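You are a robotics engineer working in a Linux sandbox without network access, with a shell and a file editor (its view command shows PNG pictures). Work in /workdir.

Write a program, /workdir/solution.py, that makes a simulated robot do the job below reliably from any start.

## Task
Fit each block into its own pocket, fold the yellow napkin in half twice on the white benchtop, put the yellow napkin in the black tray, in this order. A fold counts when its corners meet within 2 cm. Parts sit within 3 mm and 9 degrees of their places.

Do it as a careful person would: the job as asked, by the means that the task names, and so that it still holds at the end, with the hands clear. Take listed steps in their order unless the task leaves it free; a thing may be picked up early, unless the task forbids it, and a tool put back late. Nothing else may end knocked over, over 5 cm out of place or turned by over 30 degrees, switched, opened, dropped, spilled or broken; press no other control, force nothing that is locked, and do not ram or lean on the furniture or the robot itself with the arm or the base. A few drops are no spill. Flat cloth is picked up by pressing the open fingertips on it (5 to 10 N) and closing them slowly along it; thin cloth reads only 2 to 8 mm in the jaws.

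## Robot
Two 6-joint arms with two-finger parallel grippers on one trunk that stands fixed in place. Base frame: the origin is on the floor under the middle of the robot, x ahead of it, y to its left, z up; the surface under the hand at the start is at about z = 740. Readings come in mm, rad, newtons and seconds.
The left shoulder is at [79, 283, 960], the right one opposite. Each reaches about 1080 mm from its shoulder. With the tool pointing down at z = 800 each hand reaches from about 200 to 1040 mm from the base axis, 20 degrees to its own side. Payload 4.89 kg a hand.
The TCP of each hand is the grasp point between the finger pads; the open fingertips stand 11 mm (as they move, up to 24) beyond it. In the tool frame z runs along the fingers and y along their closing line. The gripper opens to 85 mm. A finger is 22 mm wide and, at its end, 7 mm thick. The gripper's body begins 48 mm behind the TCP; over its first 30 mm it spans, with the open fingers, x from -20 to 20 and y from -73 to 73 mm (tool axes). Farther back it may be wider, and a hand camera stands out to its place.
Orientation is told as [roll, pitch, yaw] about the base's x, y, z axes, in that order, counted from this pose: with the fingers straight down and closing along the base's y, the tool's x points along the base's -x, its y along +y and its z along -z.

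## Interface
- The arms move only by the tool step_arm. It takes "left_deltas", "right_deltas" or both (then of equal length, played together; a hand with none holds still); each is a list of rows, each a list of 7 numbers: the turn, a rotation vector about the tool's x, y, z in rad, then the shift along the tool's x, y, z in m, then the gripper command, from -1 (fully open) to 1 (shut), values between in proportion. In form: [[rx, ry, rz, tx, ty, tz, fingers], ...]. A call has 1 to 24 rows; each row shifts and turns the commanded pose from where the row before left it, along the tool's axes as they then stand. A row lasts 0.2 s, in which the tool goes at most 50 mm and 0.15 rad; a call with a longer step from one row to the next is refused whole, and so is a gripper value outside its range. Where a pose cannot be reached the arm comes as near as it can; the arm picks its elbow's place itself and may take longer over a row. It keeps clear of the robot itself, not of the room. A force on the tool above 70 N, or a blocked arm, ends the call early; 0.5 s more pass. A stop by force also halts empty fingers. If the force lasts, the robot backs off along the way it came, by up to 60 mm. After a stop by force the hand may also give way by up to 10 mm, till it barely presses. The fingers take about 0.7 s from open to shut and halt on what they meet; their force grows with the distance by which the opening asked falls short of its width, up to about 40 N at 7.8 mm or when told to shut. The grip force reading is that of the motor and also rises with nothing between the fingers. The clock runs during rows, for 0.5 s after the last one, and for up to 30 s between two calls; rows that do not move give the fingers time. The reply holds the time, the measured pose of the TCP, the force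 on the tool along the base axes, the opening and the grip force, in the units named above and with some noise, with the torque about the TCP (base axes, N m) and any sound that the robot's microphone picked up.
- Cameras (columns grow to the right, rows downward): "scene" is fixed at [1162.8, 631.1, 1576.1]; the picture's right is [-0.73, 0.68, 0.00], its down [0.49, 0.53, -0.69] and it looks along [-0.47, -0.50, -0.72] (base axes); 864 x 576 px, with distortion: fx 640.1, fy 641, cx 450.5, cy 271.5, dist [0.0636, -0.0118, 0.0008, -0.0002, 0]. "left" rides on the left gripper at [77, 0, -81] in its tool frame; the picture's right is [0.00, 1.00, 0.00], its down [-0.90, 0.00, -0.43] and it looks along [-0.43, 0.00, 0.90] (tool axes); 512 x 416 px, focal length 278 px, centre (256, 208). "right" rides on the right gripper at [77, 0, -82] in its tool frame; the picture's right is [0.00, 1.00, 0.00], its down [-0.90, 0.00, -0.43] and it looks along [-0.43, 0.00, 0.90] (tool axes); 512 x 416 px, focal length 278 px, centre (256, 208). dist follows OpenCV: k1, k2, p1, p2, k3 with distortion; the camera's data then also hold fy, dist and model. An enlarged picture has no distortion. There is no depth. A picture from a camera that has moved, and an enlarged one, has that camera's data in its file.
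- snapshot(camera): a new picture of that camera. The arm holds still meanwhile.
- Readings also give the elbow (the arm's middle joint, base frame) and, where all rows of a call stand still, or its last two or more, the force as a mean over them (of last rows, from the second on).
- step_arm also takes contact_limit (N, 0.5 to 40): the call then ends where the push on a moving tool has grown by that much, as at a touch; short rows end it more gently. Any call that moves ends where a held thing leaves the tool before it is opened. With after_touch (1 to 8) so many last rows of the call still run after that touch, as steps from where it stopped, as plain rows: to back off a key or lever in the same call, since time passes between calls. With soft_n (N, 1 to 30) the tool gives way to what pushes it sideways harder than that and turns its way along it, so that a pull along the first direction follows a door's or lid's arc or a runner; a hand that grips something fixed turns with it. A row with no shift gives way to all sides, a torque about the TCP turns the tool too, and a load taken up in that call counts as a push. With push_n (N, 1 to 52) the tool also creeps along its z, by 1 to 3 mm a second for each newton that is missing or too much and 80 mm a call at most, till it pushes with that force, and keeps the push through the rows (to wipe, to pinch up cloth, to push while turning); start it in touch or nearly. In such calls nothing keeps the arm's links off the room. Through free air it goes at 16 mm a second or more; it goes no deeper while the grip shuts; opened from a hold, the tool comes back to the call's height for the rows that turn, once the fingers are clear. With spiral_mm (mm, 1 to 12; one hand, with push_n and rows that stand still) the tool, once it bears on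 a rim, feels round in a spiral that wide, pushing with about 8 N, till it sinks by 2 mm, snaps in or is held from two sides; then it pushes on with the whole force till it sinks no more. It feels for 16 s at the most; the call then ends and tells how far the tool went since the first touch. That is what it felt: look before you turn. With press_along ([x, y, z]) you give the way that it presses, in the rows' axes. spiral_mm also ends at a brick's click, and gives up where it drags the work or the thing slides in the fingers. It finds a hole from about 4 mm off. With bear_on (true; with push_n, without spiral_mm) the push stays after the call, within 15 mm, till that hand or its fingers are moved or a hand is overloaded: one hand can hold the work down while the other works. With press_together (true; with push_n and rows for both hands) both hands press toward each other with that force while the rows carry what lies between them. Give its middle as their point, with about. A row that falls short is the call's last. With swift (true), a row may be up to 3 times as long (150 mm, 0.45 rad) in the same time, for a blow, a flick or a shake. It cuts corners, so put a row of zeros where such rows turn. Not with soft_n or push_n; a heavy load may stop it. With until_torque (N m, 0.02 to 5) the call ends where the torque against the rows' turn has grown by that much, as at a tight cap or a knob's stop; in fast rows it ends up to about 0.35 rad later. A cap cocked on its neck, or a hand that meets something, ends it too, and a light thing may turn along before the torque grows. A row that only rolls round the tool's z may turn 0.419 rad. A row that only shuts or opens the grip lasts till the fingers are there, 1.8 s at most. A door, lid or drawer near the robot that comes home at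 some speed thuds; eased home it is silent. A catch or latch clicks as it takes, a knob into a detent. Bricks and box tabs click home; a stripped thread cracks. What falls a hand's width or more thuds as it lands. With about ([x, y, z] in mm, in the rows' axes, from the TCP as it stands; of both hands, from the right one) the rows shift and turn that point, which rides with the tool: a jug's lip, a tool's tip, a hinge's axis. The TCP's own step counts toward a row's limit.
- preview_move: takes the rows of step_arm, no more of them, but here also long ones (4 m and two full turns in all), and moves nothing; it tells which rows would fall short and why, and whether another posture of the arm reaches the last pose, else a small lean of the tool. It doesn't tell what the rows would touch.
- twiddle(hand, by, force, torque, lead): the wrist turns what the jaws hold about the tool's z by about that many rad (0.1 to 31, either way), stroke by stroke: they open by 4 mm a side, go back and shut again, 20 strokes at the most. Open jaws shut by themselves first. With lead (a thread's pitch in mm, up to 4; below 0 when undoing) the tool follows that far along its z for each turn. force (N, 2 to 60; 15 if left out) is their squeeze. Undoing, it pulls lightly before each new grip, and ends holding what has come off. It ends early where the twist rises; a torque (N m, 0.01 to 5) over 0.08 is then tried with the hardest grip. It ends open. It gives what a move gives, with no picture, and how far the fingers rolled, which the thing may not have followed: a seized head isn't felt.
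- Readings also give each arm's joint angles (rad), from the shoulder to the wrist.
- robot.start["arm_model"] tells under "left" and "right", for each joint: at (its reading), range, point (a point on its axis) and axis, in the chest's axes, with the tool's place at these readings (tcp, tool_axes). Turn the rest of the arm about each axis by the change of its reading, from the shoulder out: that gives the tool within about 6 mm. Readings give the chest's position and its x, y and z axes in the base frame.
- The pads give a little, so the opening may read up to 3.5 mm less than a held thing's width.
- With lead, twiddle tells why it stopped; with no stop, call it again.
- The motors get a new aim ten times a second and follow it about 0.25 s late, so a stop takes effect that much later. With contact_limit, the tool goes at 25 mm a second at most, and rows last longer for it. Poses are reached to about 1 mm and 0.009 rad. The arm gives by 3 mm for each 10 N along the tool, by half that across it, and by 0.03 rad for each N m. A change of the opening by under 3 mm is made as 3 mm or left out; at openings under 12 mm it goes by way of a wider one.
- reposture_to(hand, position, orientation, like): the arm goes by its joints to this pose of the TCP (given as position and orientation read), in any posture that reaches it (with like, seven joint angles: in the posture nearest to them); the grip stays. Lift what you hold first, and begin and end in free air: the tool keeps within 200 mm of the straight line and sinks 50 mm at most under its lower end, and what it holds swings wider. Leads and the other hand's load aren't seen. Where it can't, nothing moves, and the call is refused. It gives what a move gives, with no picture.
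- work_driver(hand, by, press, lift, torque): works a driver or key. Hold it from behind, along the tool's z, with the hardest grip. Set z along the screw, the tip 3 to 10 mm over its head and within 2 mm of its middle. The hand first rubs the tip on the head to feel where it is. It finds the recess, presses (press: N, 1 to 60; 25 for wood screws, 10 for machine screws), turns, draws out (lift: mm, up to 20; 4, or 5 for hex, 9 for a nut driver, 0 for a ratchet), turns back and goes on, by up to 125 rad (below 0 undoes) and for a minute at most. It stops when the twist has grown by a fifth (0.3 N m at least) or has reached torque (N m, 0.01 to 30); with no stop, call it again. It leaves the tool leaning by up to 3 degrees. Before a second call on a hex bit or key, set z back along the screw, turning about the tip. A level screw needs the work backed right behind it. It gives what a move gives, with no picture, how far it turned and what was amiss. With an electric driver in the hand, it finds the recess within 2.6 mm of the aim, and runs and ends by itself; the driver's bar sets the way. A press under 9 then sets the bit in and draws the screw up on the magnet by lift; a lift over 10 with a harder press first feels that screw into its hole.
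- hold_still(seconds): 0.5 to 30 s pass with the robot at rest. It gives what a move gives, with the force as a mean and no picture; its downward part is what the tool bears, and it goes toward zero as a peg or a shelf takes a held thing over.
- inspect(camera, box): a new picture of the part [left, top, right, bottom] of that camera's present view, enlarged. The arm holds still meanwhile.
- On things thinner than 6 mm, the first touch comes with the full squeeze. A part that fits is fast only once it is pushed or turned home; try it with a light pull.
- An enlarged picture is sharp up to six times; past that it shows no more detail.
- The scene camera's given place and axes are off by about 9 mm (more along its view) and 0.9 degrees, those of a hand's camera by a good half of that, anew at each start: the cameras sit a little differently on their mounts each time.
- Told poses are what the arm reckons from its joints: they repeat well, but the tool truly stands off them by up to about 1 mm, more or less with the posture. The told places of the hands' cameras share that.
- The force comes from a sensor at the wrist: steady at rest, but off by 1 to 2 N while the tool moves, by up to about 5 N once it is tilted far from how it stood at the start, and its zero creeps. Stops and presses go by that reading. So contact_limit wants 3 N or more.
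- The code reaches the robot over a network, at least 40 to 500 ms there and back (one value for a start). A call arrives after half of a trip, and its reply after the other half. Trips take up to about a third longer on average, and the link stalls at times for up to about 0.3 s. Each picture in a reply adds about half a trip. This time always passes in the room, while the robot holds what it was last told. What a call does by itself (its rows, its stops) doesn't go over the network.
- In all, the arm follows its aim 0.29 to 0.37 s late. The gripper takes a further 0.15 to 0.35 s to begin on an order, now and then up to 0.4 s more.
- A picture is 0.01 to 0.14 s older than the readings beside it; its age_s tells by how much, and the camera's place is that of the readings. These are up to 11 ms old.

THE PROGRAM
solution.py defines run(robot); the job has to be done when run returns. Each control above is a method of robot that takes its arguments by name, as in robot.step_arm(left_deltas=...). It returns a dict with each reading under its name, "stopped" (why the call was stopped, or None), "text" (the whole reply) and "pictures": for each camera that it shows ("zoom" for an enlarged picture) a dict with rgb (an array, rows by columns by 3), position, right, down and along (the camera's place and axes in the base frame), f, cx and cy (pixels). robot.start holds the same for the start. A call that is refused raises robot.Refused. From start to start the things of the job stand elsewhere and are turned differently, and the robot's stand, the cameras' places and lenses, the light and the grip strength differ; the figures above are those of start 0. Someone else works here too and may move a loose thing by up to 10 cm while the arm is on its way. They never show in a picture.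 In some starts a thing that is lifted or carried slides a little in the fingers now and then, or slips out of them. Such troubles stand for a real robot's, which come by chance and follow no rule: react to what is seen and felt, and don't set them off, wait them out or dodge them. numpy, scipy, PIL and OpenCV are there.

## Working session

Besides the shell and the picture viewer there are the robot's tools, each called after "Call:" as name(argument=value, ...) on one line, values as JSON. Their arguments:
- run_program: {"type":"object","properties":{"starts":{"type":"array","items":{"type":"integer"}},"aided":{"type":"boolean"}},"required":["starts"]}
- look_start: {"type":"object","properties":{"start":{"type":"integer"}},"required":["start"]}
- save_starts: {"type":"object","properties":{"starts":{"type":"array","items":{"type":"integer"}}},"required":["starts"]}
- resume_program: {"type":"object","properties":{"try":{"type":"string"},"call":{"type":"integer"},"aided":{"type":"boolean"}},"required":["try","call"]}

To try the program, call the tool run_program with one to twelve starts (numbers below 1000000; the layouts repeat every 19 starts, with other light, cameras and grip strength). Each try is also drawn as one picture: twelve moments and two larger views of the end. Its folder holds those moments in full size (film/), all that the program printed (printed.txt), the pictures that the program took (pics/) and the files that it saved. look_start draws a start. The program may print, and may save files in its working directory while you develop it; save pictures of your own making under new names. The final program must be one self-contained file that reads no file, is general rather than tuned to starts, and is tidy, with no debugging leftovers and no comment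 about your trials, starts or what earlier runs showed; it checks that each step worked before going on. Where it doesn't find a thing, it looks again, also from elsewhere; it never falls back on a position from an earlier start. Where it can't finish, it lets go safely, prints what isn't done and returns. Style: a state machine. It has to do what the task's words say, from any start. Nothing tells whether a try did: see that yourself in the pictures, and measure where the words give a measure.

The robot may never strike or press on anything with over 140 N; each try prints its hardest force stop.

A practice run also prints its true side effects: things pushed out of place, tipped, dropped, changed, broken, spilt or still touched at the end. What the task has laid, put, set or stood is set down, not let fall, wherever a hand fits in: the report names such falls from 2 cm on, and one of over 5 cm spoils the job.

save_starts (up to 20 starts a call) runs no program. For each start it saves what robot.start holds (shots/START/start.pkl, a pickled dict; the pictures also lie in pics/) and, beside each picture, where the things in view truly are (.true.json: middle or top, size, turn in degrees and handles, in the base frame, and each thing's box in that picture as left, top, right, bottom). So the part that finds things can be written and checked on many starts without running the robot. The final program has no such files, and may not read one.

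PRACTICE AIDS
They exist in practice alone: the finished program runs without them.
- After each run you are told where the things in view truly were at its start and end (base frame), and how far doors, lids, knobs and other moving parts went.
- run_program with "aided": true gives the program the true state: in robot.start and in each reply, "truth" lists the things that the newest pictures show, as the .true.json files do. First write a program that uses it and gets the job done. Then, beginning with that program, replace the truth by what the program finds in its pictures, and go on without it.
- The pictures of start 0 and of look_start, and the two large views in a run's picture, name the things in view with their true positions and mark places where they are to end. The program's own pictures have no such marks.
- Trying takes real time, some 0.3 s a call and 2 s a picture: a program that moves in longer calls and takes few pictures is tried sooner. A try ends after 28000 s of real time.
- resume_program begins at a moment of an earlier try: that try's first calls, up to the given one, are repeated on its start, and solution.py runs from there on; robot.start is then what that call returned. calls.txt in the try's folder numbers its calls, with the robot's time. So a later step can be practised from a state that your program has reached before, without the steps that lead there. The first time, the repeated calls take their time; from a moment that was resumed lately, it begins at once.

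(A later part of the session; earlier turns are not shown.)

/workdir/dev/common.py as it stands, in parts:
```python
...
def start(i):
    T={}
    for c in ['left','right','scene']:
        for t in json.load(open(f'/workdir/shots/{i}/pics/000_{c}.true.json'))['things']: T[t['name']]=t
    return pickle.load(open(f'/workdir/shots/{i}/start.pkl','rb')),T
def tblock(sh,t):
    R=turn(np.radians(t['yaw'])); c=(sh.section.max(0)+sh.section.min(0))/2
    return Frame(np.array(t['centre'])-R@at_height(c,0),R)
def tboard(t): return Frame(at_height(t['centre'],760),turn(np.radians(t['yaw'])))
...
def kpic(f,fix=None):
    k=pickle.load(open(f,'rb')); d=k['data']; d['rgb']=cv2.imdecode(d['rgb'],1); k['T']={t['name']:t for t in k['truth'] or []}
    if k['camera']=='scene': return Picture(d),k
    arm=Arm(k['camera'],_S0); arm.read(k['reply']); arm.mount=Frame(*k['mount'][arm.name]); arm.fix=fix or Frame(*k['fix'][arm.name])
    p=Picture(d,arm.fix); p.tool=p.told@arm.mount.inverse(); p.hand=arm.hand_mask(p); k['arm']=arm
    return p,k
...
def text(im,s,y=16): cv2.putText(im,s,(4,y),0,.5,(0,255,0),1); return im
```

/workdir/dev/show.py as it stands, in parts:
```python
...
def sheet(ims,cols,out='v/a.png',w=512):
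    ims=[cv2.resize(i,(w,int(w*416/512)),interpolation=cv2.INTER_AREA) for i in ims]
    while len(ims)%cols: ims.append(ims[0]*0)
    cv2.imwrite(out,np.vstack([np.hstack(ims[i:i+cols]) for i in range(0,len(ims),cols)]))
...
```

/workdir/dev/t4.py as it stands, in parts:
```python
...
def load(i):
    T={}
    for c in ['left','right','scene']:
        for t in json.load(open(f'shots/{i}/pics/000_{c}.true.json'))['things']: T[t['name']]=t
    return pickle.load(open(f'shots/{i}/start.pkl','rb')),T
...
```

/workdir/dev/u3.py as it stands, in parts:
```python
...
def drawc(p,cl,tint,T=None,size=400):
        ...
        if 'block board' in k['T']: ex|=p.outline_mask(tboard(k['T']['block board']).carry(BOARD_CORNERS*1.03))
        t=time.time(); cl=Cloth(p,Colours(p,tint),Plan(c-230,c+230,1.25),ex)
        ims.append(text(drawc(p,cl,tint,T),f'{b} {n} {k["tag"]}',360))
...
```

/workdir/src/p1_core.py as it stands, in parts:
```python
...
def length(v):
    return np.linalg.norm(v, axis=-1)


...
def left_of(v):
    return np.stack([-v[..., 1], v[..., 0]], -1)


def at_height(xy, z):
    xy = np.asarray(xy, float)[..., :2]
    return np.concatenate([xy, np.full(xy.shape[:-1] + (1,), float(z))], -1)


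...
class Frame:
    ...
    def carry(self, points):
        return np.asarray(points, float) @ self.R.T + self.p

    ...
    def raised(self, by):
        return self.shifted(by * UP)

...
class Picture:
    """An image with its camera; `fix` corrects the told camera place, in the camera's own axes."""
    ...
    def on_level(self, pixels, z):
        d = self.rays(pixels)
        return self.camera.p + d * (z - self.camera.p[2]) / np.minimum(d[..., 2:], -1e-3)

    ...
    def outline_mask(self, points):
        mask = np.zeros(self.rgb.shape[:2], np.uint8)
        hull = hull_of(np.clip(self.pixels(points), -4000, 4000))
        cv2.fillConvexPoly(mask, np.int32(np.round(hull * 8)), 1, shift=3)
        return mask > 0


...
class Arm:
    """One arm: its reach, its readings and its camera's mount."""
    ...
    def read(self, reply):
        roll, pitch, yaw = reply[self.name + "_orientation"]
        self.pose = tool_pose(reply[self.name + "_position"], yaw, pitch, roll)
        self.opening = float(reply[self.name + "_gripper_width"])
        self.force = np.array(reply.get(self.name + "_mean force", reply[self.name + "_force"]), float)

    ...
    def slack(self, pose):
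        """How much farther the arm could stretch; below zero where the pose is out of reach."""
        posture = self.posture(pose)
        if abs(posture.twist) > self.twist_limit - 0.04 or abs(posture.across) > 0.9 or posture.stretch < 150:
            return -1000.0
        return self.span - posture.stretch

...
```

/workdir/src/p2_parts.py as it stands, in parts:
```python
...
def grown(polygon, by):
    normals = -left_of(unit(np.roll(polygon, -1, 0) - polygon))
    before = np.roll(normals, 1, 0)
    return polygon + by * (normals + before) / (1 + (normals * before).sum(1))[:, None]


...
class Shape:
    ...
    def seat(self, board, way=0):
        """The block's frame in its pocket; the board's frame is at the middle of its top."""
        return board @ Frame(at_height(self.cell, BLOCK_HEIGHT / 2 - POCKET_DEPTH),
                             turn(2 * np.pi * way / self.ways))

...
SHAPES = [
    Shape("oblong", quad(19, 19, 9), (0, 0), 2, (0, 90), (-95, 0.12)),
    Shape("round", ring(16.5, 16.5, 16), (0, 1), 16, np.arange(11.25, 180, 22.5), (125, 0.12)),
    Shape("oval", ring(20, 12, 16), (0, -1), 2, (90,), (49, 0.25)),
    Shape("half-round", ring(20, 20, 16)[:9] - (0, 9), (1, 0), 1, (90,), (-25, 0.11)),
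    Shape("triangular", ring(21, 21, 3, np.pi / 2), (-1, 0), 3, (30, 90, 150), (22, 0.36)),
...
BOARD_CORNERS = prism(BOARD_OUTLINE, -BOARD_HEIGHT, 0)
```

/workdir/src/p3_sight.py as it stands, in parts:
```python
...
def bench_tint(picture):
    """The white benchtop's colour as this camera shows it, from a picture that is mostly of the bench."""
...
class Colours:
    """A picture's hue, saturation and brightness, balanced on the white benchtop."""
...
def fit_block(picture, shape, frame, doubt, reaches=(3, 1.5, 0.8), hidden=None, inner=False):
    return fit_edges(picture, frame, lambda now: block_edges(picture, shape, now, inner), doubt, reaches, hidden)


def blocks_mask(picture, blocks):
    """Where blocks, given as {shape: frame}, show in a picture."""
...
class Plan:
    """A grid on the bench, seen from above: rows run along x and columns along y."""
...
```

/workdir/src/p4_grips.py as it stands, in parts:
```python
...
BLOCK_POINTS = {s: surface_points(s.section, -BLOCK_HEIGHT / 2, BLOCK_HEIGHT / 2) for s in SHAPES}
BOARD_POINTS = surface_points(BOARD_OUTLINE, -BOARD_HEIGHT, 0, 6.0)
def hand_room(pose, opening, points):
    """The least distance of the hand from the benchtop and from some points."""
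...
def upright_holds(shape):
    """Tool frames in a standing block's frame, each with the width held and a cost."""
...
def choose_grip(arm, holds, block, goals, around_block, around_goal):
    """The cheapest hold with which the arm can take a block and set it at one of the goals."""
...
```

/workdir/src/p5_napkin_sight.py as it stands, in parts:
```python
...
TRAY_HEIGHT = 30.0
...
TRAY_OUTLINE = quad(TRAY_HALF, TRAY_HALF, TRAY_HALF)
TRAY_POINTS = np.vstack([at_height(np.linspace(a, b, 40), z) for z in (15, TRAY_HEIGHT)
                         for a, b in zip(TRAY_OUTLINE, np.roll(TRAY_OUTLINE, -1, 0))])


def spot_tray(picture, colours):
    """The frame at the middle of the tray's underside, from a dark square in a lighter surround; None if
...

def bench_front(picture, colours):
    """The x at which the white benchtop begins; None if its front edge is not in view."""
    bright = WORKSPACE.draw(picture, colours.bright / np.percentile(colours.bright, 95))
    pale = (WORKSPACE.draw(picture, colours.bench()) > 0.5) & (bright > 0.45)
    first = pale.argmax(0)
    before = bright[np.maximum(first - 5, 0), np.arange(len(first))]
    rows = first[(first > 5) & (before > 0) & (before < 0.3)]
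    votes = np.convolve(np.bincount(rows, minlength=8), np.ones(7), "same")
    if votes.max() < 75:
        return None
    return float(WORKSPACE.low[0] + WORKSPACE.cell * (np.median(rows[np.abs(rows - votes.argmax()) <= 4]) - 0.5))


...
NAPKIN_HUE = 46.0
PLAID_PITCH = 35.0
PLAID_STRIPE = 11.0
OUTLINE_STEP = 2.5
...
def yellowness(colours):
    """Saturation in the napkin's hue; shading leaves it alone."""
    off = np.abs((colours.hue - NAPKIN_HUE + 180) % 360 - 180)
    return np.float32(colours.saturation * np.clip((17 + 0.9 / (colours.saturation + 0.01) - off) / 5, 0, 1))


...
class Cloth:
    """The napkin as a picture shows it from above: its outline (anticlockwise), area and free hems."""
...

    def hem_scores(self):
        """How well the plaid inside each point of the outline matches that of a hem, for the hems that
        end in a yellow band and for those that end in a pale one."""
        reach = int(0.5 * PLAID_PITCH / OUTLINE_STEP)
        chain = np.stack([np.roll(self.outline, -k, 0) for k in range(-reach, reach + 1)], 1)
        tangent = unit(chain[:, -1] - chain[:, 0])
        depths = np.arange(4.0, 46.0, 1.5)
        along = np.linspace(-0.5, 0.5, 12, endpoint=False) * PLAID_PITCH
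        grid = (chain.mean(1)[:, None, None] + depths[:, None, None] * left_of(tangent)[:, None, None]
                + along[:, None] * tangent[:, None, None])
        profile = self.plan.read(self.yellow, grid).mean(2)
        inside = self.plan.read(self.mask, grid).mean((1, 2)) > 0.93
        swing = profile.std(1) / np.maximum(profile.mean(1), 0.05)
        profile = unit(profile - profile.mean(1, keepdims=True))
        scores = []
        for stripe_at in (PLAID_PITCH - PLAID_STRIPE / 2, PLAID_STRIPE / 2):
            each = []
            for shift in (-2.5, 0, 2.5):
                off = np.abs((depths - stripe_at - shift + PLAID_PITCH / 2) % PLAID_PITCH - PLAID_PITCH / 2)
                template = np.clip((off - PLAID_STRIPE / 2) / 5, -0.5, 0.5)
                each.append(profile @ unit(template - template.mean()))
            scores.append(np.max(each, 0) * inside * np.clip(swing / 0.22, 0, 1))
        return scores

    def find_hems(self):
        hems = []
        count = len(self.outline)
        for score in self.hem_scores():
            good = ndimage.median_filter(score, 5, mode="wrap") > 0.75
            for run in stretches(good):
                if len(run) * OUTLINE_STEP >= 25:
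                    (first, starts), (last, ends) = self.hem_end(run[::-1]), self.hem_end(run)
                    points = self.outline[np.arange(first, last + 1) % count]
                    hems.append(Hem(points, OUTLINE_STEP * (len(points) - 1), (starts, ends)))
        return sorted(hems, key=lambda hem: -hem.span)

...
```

View /workdir/v/a.png

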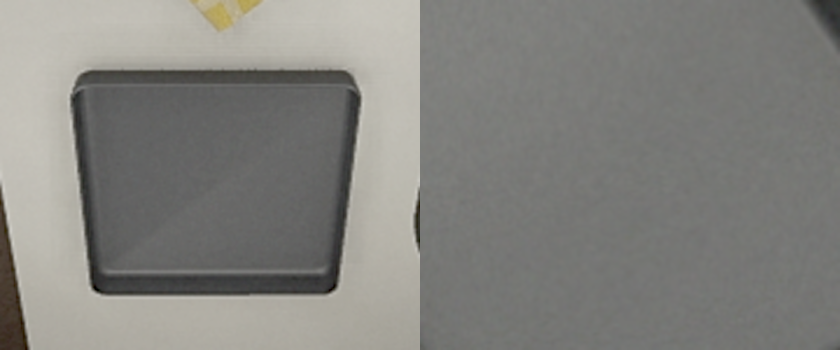

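```bash
cd /workdir && python3 - <<'E'
import re
s=open('src/p5_napkin_sight.py').read()
s=s.replace('''TRAY_POINTS = np.vstack([at_height(np.linspace(a, b, 40), z) for z in (15, TRAY_HEIGHT)
                         for a, b in zip(TRAY_OUTLINE, np.roll(TRAY_OUTLINE, -1, 0))])
''','''TRAY_POINTS = np.vstack([at_height(np.linspace(a, b, 48), z) for z in (8, 19, TRAY_HEIGHT)
                         for a, b in zip(TRAY_OUTLINE, np.roll(TRAY_OUTLINE, -1, 0))])
TRAY = namedtuple("Solid", "corners")(np.vstack([at_height(TRAY_OUTLINE, TRAY_HEIGHT), at_height(grown(TRAY_OUTLINE, -4), 0)]))
''')
s=s.replace('''def bench_front(''','''def track_tray(picture, colours, last, hidden=None):
    """The tray's exact frame, from where it last stood or else from a search of the picture."""
    for guess in (last, spot_tray(picture, colours)):
        if guess is not None:
            fit = fit_block(picture, TRAY, guess, on_level(8, 0.05), (12, 8, 5, 3), hidden)
            if fit.support > 0.5 and fit.error < 1.5:
                return fit.frame
    return None


def bench_front(''')
s=s.replace("PLAID_PITCH = 35.0","PLAID_PITCH = 33.0").replace("PLAID_STRIPE = 11.0","PLAID_STRIPE = 9.5")
s=s.replace('''    return np.float32(colours.saturation * np.clip((17 + 0.9 / (colours.saturation + 0.01) - off) / 5, 0, 1))''',
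'''    lit = np.clip(colours.bright / np.percentile(colours.bright, 95) * (1 + 2 * colours.saturation) * 8 - 2.4, 0, 1)
    return np.float32(colours.saturation * lit * np.clip((17 + 0.9 / (colours.saturation + 0.01) - off) / 5, 0, 1))''')
s=s.replace('''        count = len(self.outline)
        for score in self.hem_scores():
            good = ndimage.median_filter(score, 5, mode="wrap") > 0.75''','''        count = len(self.outline)
        for score in self.hem_scores():
            good = (ndimage.median_filter(score, 5, mode="wrap") > 0.75) & (np.abs(self.bends(7)) < 0.6)''')
s=s.replace('''    def hem_scores(self):''','''    def bends(self, reach):
        """The angle by which the outline turns at each point, over so many points either way."""
        before = self.outline - np.roll(self.outline, reach, 0)
        after = np.roll(self.outline, -reach, 0) - self.outline
        return np.arctan2((left_of(before) * after).sum(1), (before * after).sum(1))

    def hem_scores(self):''')
open('src/p5_napkin_sight.py','w').write(s)
E
sed -i 's/Plan(c-230,c+230,1.25)/Plan(c-260,c+260,1.25)/' dev/u3.py
python3 - <<'E'
import pickle,glob
for s in (0,2,9,10,14,4,7,12,16,8):
    fs=[f for f in sorted(glob.glob(f'/workdir/runs/006_start{s}/k/*.pkl'))]
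    print(s,[(int(f[-7:-4]),k['T'] if 0 else next((t['lies_open'] for t in k['truth'] if 'lies_open' in t),None)) for f in fs for k in [pickle.load(open(f,'rb'))] if k['tag']=='look'])
E
```

```text
0 [(26, 0.28), (27, 0.28), (40, 0.29), (41, 0.29), (57, 0.72), (58, 0.72)]
2 [(26, 0.28), (27, 0.28), (40, 0.18), (41, 0.18), (57, 0.53), (58, 0.53), (69, 0.54), (70, 0.54), (84, 0.77), (86, 0.77), (87, 0.77)]
9 [(26, 0.34), (27, 0.34), (42, 0.38), (43, 0.38), (45, 0.38), (47, 0.38), (48, 0.38), (63, 0.46), (65, 0.46), (66, 0.46), (68, 0.46), (69, 0.46), (83, 0.59), (84, 0.59), (99, 0.68), (100, 0.68)]
10 [(26, 0.29), (27, 0.29), (41, 0.73), (42, 0.73)]
14 [(26, 0.3), (27, 0.3), (41, 0.4), (43, 0.4), (45, 0.4), (47, 0.4)]
4 [(26, 0.3), (27, 0.3), (43, 0.72), (44, 0.72)]
7 [(26, 0.27), (27, 0.27), (38, 0.28), (39, 0.28), (53, 0.69), (54, 0.69)]
12 [(26, 0.28), (27, 0.28), (43, 0.62), (45, 0.62), (47, 0.62), (48, 0.62), (64, 0.86), (65, 0.86)]
16 [(26, 0.3), (27, 0.3), (41, 0.42), (43, 0.42), (44, 0.42), (59, 0.89), (60, 0.89)]
8 [(40, 0.28), (41, 0.28), (43, 0.28), (44, 0.28), (58, 0.67), (60, 0.67), (62, 0.67), (63, 0.67), (77, 0.96), (78, 0.96)]
```

```bash
cd /workdir && cat > dev/u3b.py <<'E'
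exec(open('dev/u3.py').read().split("if __name__")[0])
ims=[]
for item in sys.argv[2].split(','):
    a,b,n=item.split('_'); f=f'runs/{int(a):03d}_start{b}/k/{int(n):03d}.pkl'
    p,k=kpic(f); T=k['T'].get('yellow napkin')
    tint=bench_tint(Picture(start(int(b)%19)[0]['pictures'][k['camera']])) if int(b)<19 else np.array(k['tint'])
    c=np.array(T['centre'][:2])
    ex=blocks_mask(p,{s:tblock(s,k['T'][s.name+' block']) for s in SHAPES if s.name+' block' in k['T']})
    if 'block board' in k['T']: ex|=p.outline_mask(tboard(k['T']['block board']).carry(BOARD_CORNERS*1.03))
    cl=Cloth(p,Colours(p,tint),Plan(c-240,c+240,1.25),ex)
    ims.append(text(drawc(p,cl,tint,T),item,375))
sheet(ims,int(sys.argv[1]),w=int(sys.argv[3]) if len(sys.argv)>3 else 320)
E
python3 dev/u3b.py 4 6_0_58,6_2_58,6_2_87,6_9_48,6_9_69,6_9_100,6_10_42,6_14_41,6_4_44,6_12_48,6_16_44,6_8_63 330
```

```text
(no output)
```

View /workdir/v/a.png

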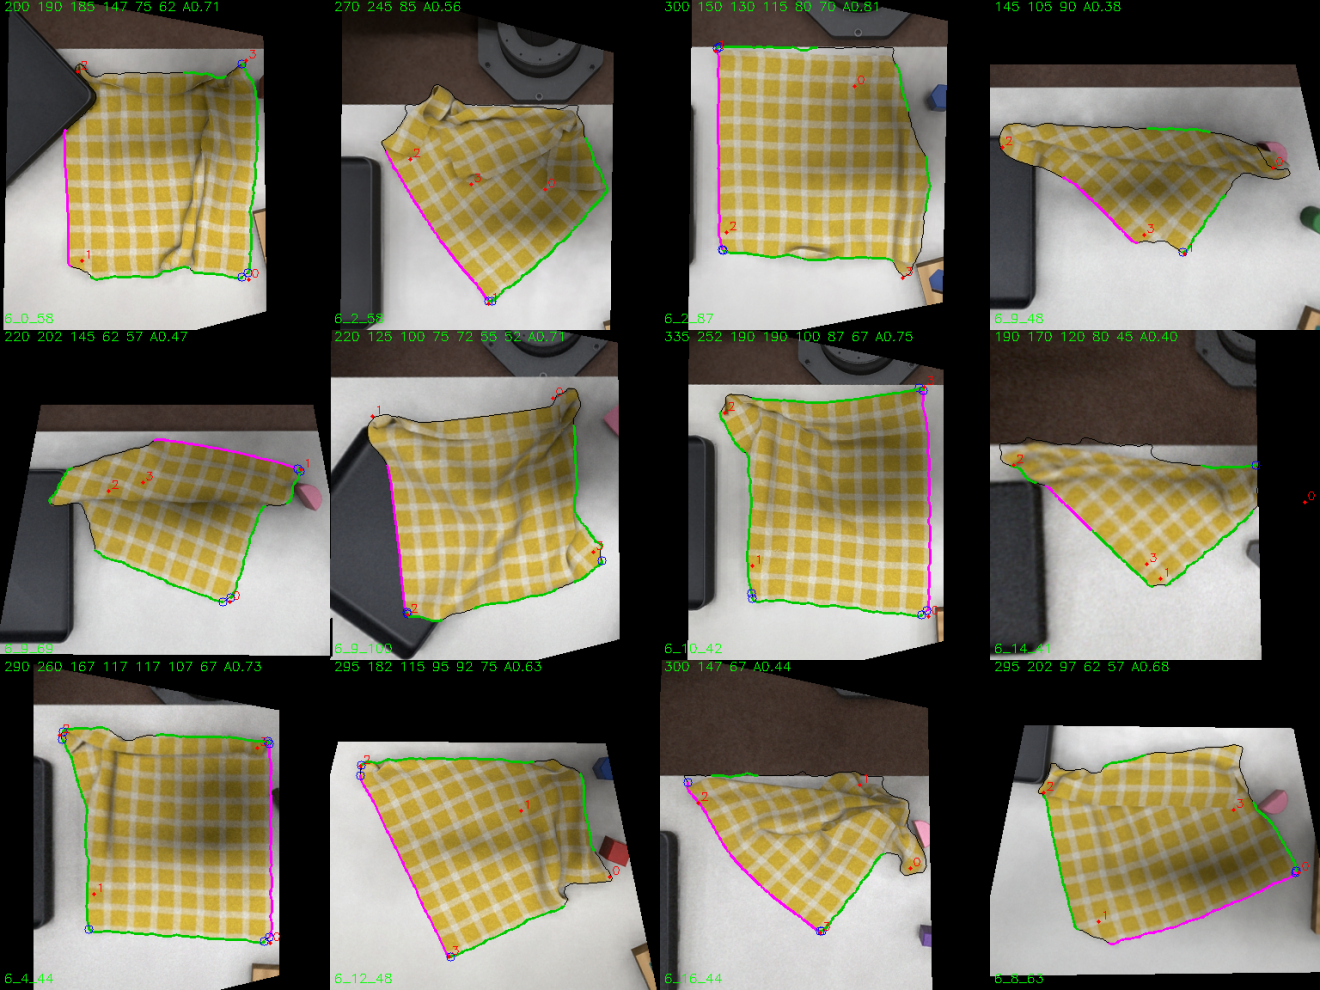

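```bash
cd /workdir && cat dev/t9.py | head -40; cat > dev/v3.py <<'E'
exec(open('dev/common.py').read())
for i in map(int,sys.argv[1:]):
    s,T=start(i); B=tboard(T['block board']); arms=[Arm(n,s) for n in('left','right')]; L=arms[0]
    P={sh:tblock(sh,T[sh.name+' block']) for sh in SHAPES if sh.name+' block' in T}
    order=sorted(SHAPES,key=lambda sh:-length((sh.seat(B).p-L.base)[:2])); out=[]; seated=[]
    for sh in order:
        pts=np.vstack([B.carry(BOARD_POINTS)]+[o.seat(B).carry(BLOCK_POINTS[o]) for o in seated])
        res=[]
        for arm in arms:
            best=(-999,0)
            for hold,w,c in upright_holds(sh):
                for way in range(sh.ways):
                    pl=sh.seat(B,way)@hold
                    sl=min(arm.slack(pl),arm.slack(pl.raised(45)))
                    if sl>best[0] and hand_room(pl,w+7,pts)>0.5: best=(sl,c)
            res.append('%d'%best[0])
        g=sh in P and choose_grip(L,list(upright_holds(sh)),P[sh],[sh.seat(B,w) for w in range(sh.ways)],pts,pts)
        out.append(f"{sh.name[:4]} {'/'.join(res)} {'%d'%g.cost if g else 'NO'}"); seated.append(sh)
    print(i,B.p[:2],round(np.degrees(B.yaw)),' | '.join(out))
E
time python3 dev/v3.py 0 1 4 6 11 14 15 16 17
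```

```text
exec(open('dev/common.py').read())
FIX=pickle.load(open('v/fix.pkl','rb')); ims=[]; rng=np.random.default_rng(0)
def overlay(p,fit):
    im=np.uint8(np.clip(p.rgb*2.0,0,255)); m=fit.matches
    if len(m.points):
      g=edge_gaps(p,fit.frame,m)
      for q,e in zip(p.pixels(fit.frame.carry(m.points)),g): cv2.circle(im,tuple(np.int32(q)),1,(0,255,0) if abs(e)<.5 else (255,0,0),-1)
    return im
for d in sorted(glob.glob('runs/004_start*')):
    fp,fR,tint=FIX[d]; fix=Frame(fp,fR); print(d[-7:]); seen=set(); ref={}
    for f in sorted(glob.glob(d+'/k/*.pkl')):
        p,k=kpic(f,fix)
        if k['camera']!='left' or ' ' not in k['tag']: continue
        kind,name=k['tag'].split(); sh=[s for s in SHAPES if s.name==name][0]
        if name+' block' not in k['T']: continue
        t=k['T'][name+' block']; P=tblock(sh,t)
        if kind=='look':
            r=fit_block(p,sh,nudged(P,np.array([1.5,-1.5,0,0,0,.05])),on_level(3,.1),(4,2,1)); print('  ',name[:4],'look',(r.frame.p-P.p).round(1)[:2],'%.2f'%r.support,end=' ')
        elif kind in('held','hover') and k['tag'] not in seen and k['arm'].opening>5:
            seen.add(k['tag'])
            Q=nudged(P,np.r_[p.tool.R@[1.5,0,1.5],p.tool.R@[0,.04,0]])
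            r=fit_block(p,sh,Q,freedoms((3,.5,3),(.01,.08,.02),p.tool.R),(4,2,1,.8),inner=True)
            print(kind,(p.tool.R.T@(r.frame.p-P.p)).round(1),np.degrees(p.tool.R.T@rotvec_of(r.frame.R@P.R.T)).round(0),'t',t['tilt'],'%.2f'%r.support,end=' ')
            if d.endswith(sys.argv[1]): ims.append(overlay(p,r))
        elif kind=='hover' and 'block board' in k['T']:
            B=tboard(k['T']['block board']); bl={s:tblock(s,k['T'][s.name+' block']) for s in SHAPES if s.name+' block' in k['T']}
            r=fit_board(p,nudged(B,np.array([2,-1,0,0,0,.01])),bl); print('B',(r.frame.p-B.p).round(1)[:2],'%.2f e%.2f'%(r.support,r.error),end=' ')
        elif kind=='after':
            r=fit_block(p,sh,P,freedoms((2,2,4),(.03,.03,.05)),inner=True); print('after',(r.frame.p-P.p).round(1),'%.0f %.2f'%(np.degrees(r.frame.lean),r.support))
sheet(ims,6,w=300)
0 [870. 206.] -166 squa 136/8 10 | tria 165/-12 1 | roun 211/70 0 | pent 212/-24 2 | oblo 215/35 2 | hexa 247/110 2 | oval 246/8 2 | half 260/85 2 | trap 294/56 1
1 [864. 245.] 150 pent 177/-41 1 | tria 198/-23 3 | squa 213/51 1 | oval 229/-128 1 | oblo 251/23 6 | roun 271/83 0 | trap 281/-119 8 | half 305/-62 4 | hexa 323/68 1
4 [885. 152.] -3 trap 130/29 13 | half 119/-7 12 | hexa 132/-16 10 | oval 182/72 2 | oblo 173/34 1 | roun 222/32 0 | pent 244/128 1 | tria 230/106 0 | squa 243/33 1
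6 [874. 238.] 153 pent 169/-47 5 | tria 187/-28 2 | squa 199/39 2 | oval 223/-122 8 | oblo 242/17 3 | roun 256/76 0 | trap 276/-108 10 | half 297/-52 13 | hexa 311/69 1
11 [1011.  255.] -12 hexa 50/-174 38 | half 55/-181 NO | trap 23/-137 45 | roun 102/-134 20 | oblo 112/-129 27 | oval 79/-101 20 | squa 164/-128 10 | tria 167/-57 9 | pent 145/-22 9
14 [858. 168.] -88 hexa 167/34 9 | roun 183/37 10 | squa 166/-26 22 | half 122/43 4 | oblo 227/51 2 | tria 257/17 2 | trap 178/96 6 | oval 187/71 4 | pent 313/92 0
15 [955.  77.] 40 trap -41/-17 NO | oval -20/37 NO | half 11/-3 66 | pent 92/91 26 | oblo 100/51 26 | hexa 136/4 13 | tria 110/106 13 | roun 160/54 8 | squa 180/117 2
16 [984. 212.] -167 squa 32/-88 44 | tria 58/-107 32 | pent 96/-120 21 | roun 103/-29 21 | oblo 110/-57 24 | oval 137/-82 10 | hexa 136/16 10 | half 158/-6 18 | trap 187/-32 10
17 [875. 127.] -98 hexa 139/53 11 | roun 155/46 11 | squa 131/-30 10 | half 74/78 4 | oblo 175/48 4 | tria 214/17 2 | trap 131/126 11 | oval 131/93 4 | pent 276/95 1
real	0m7.909s
user	0m8.040s
sys	0m0.060s
```

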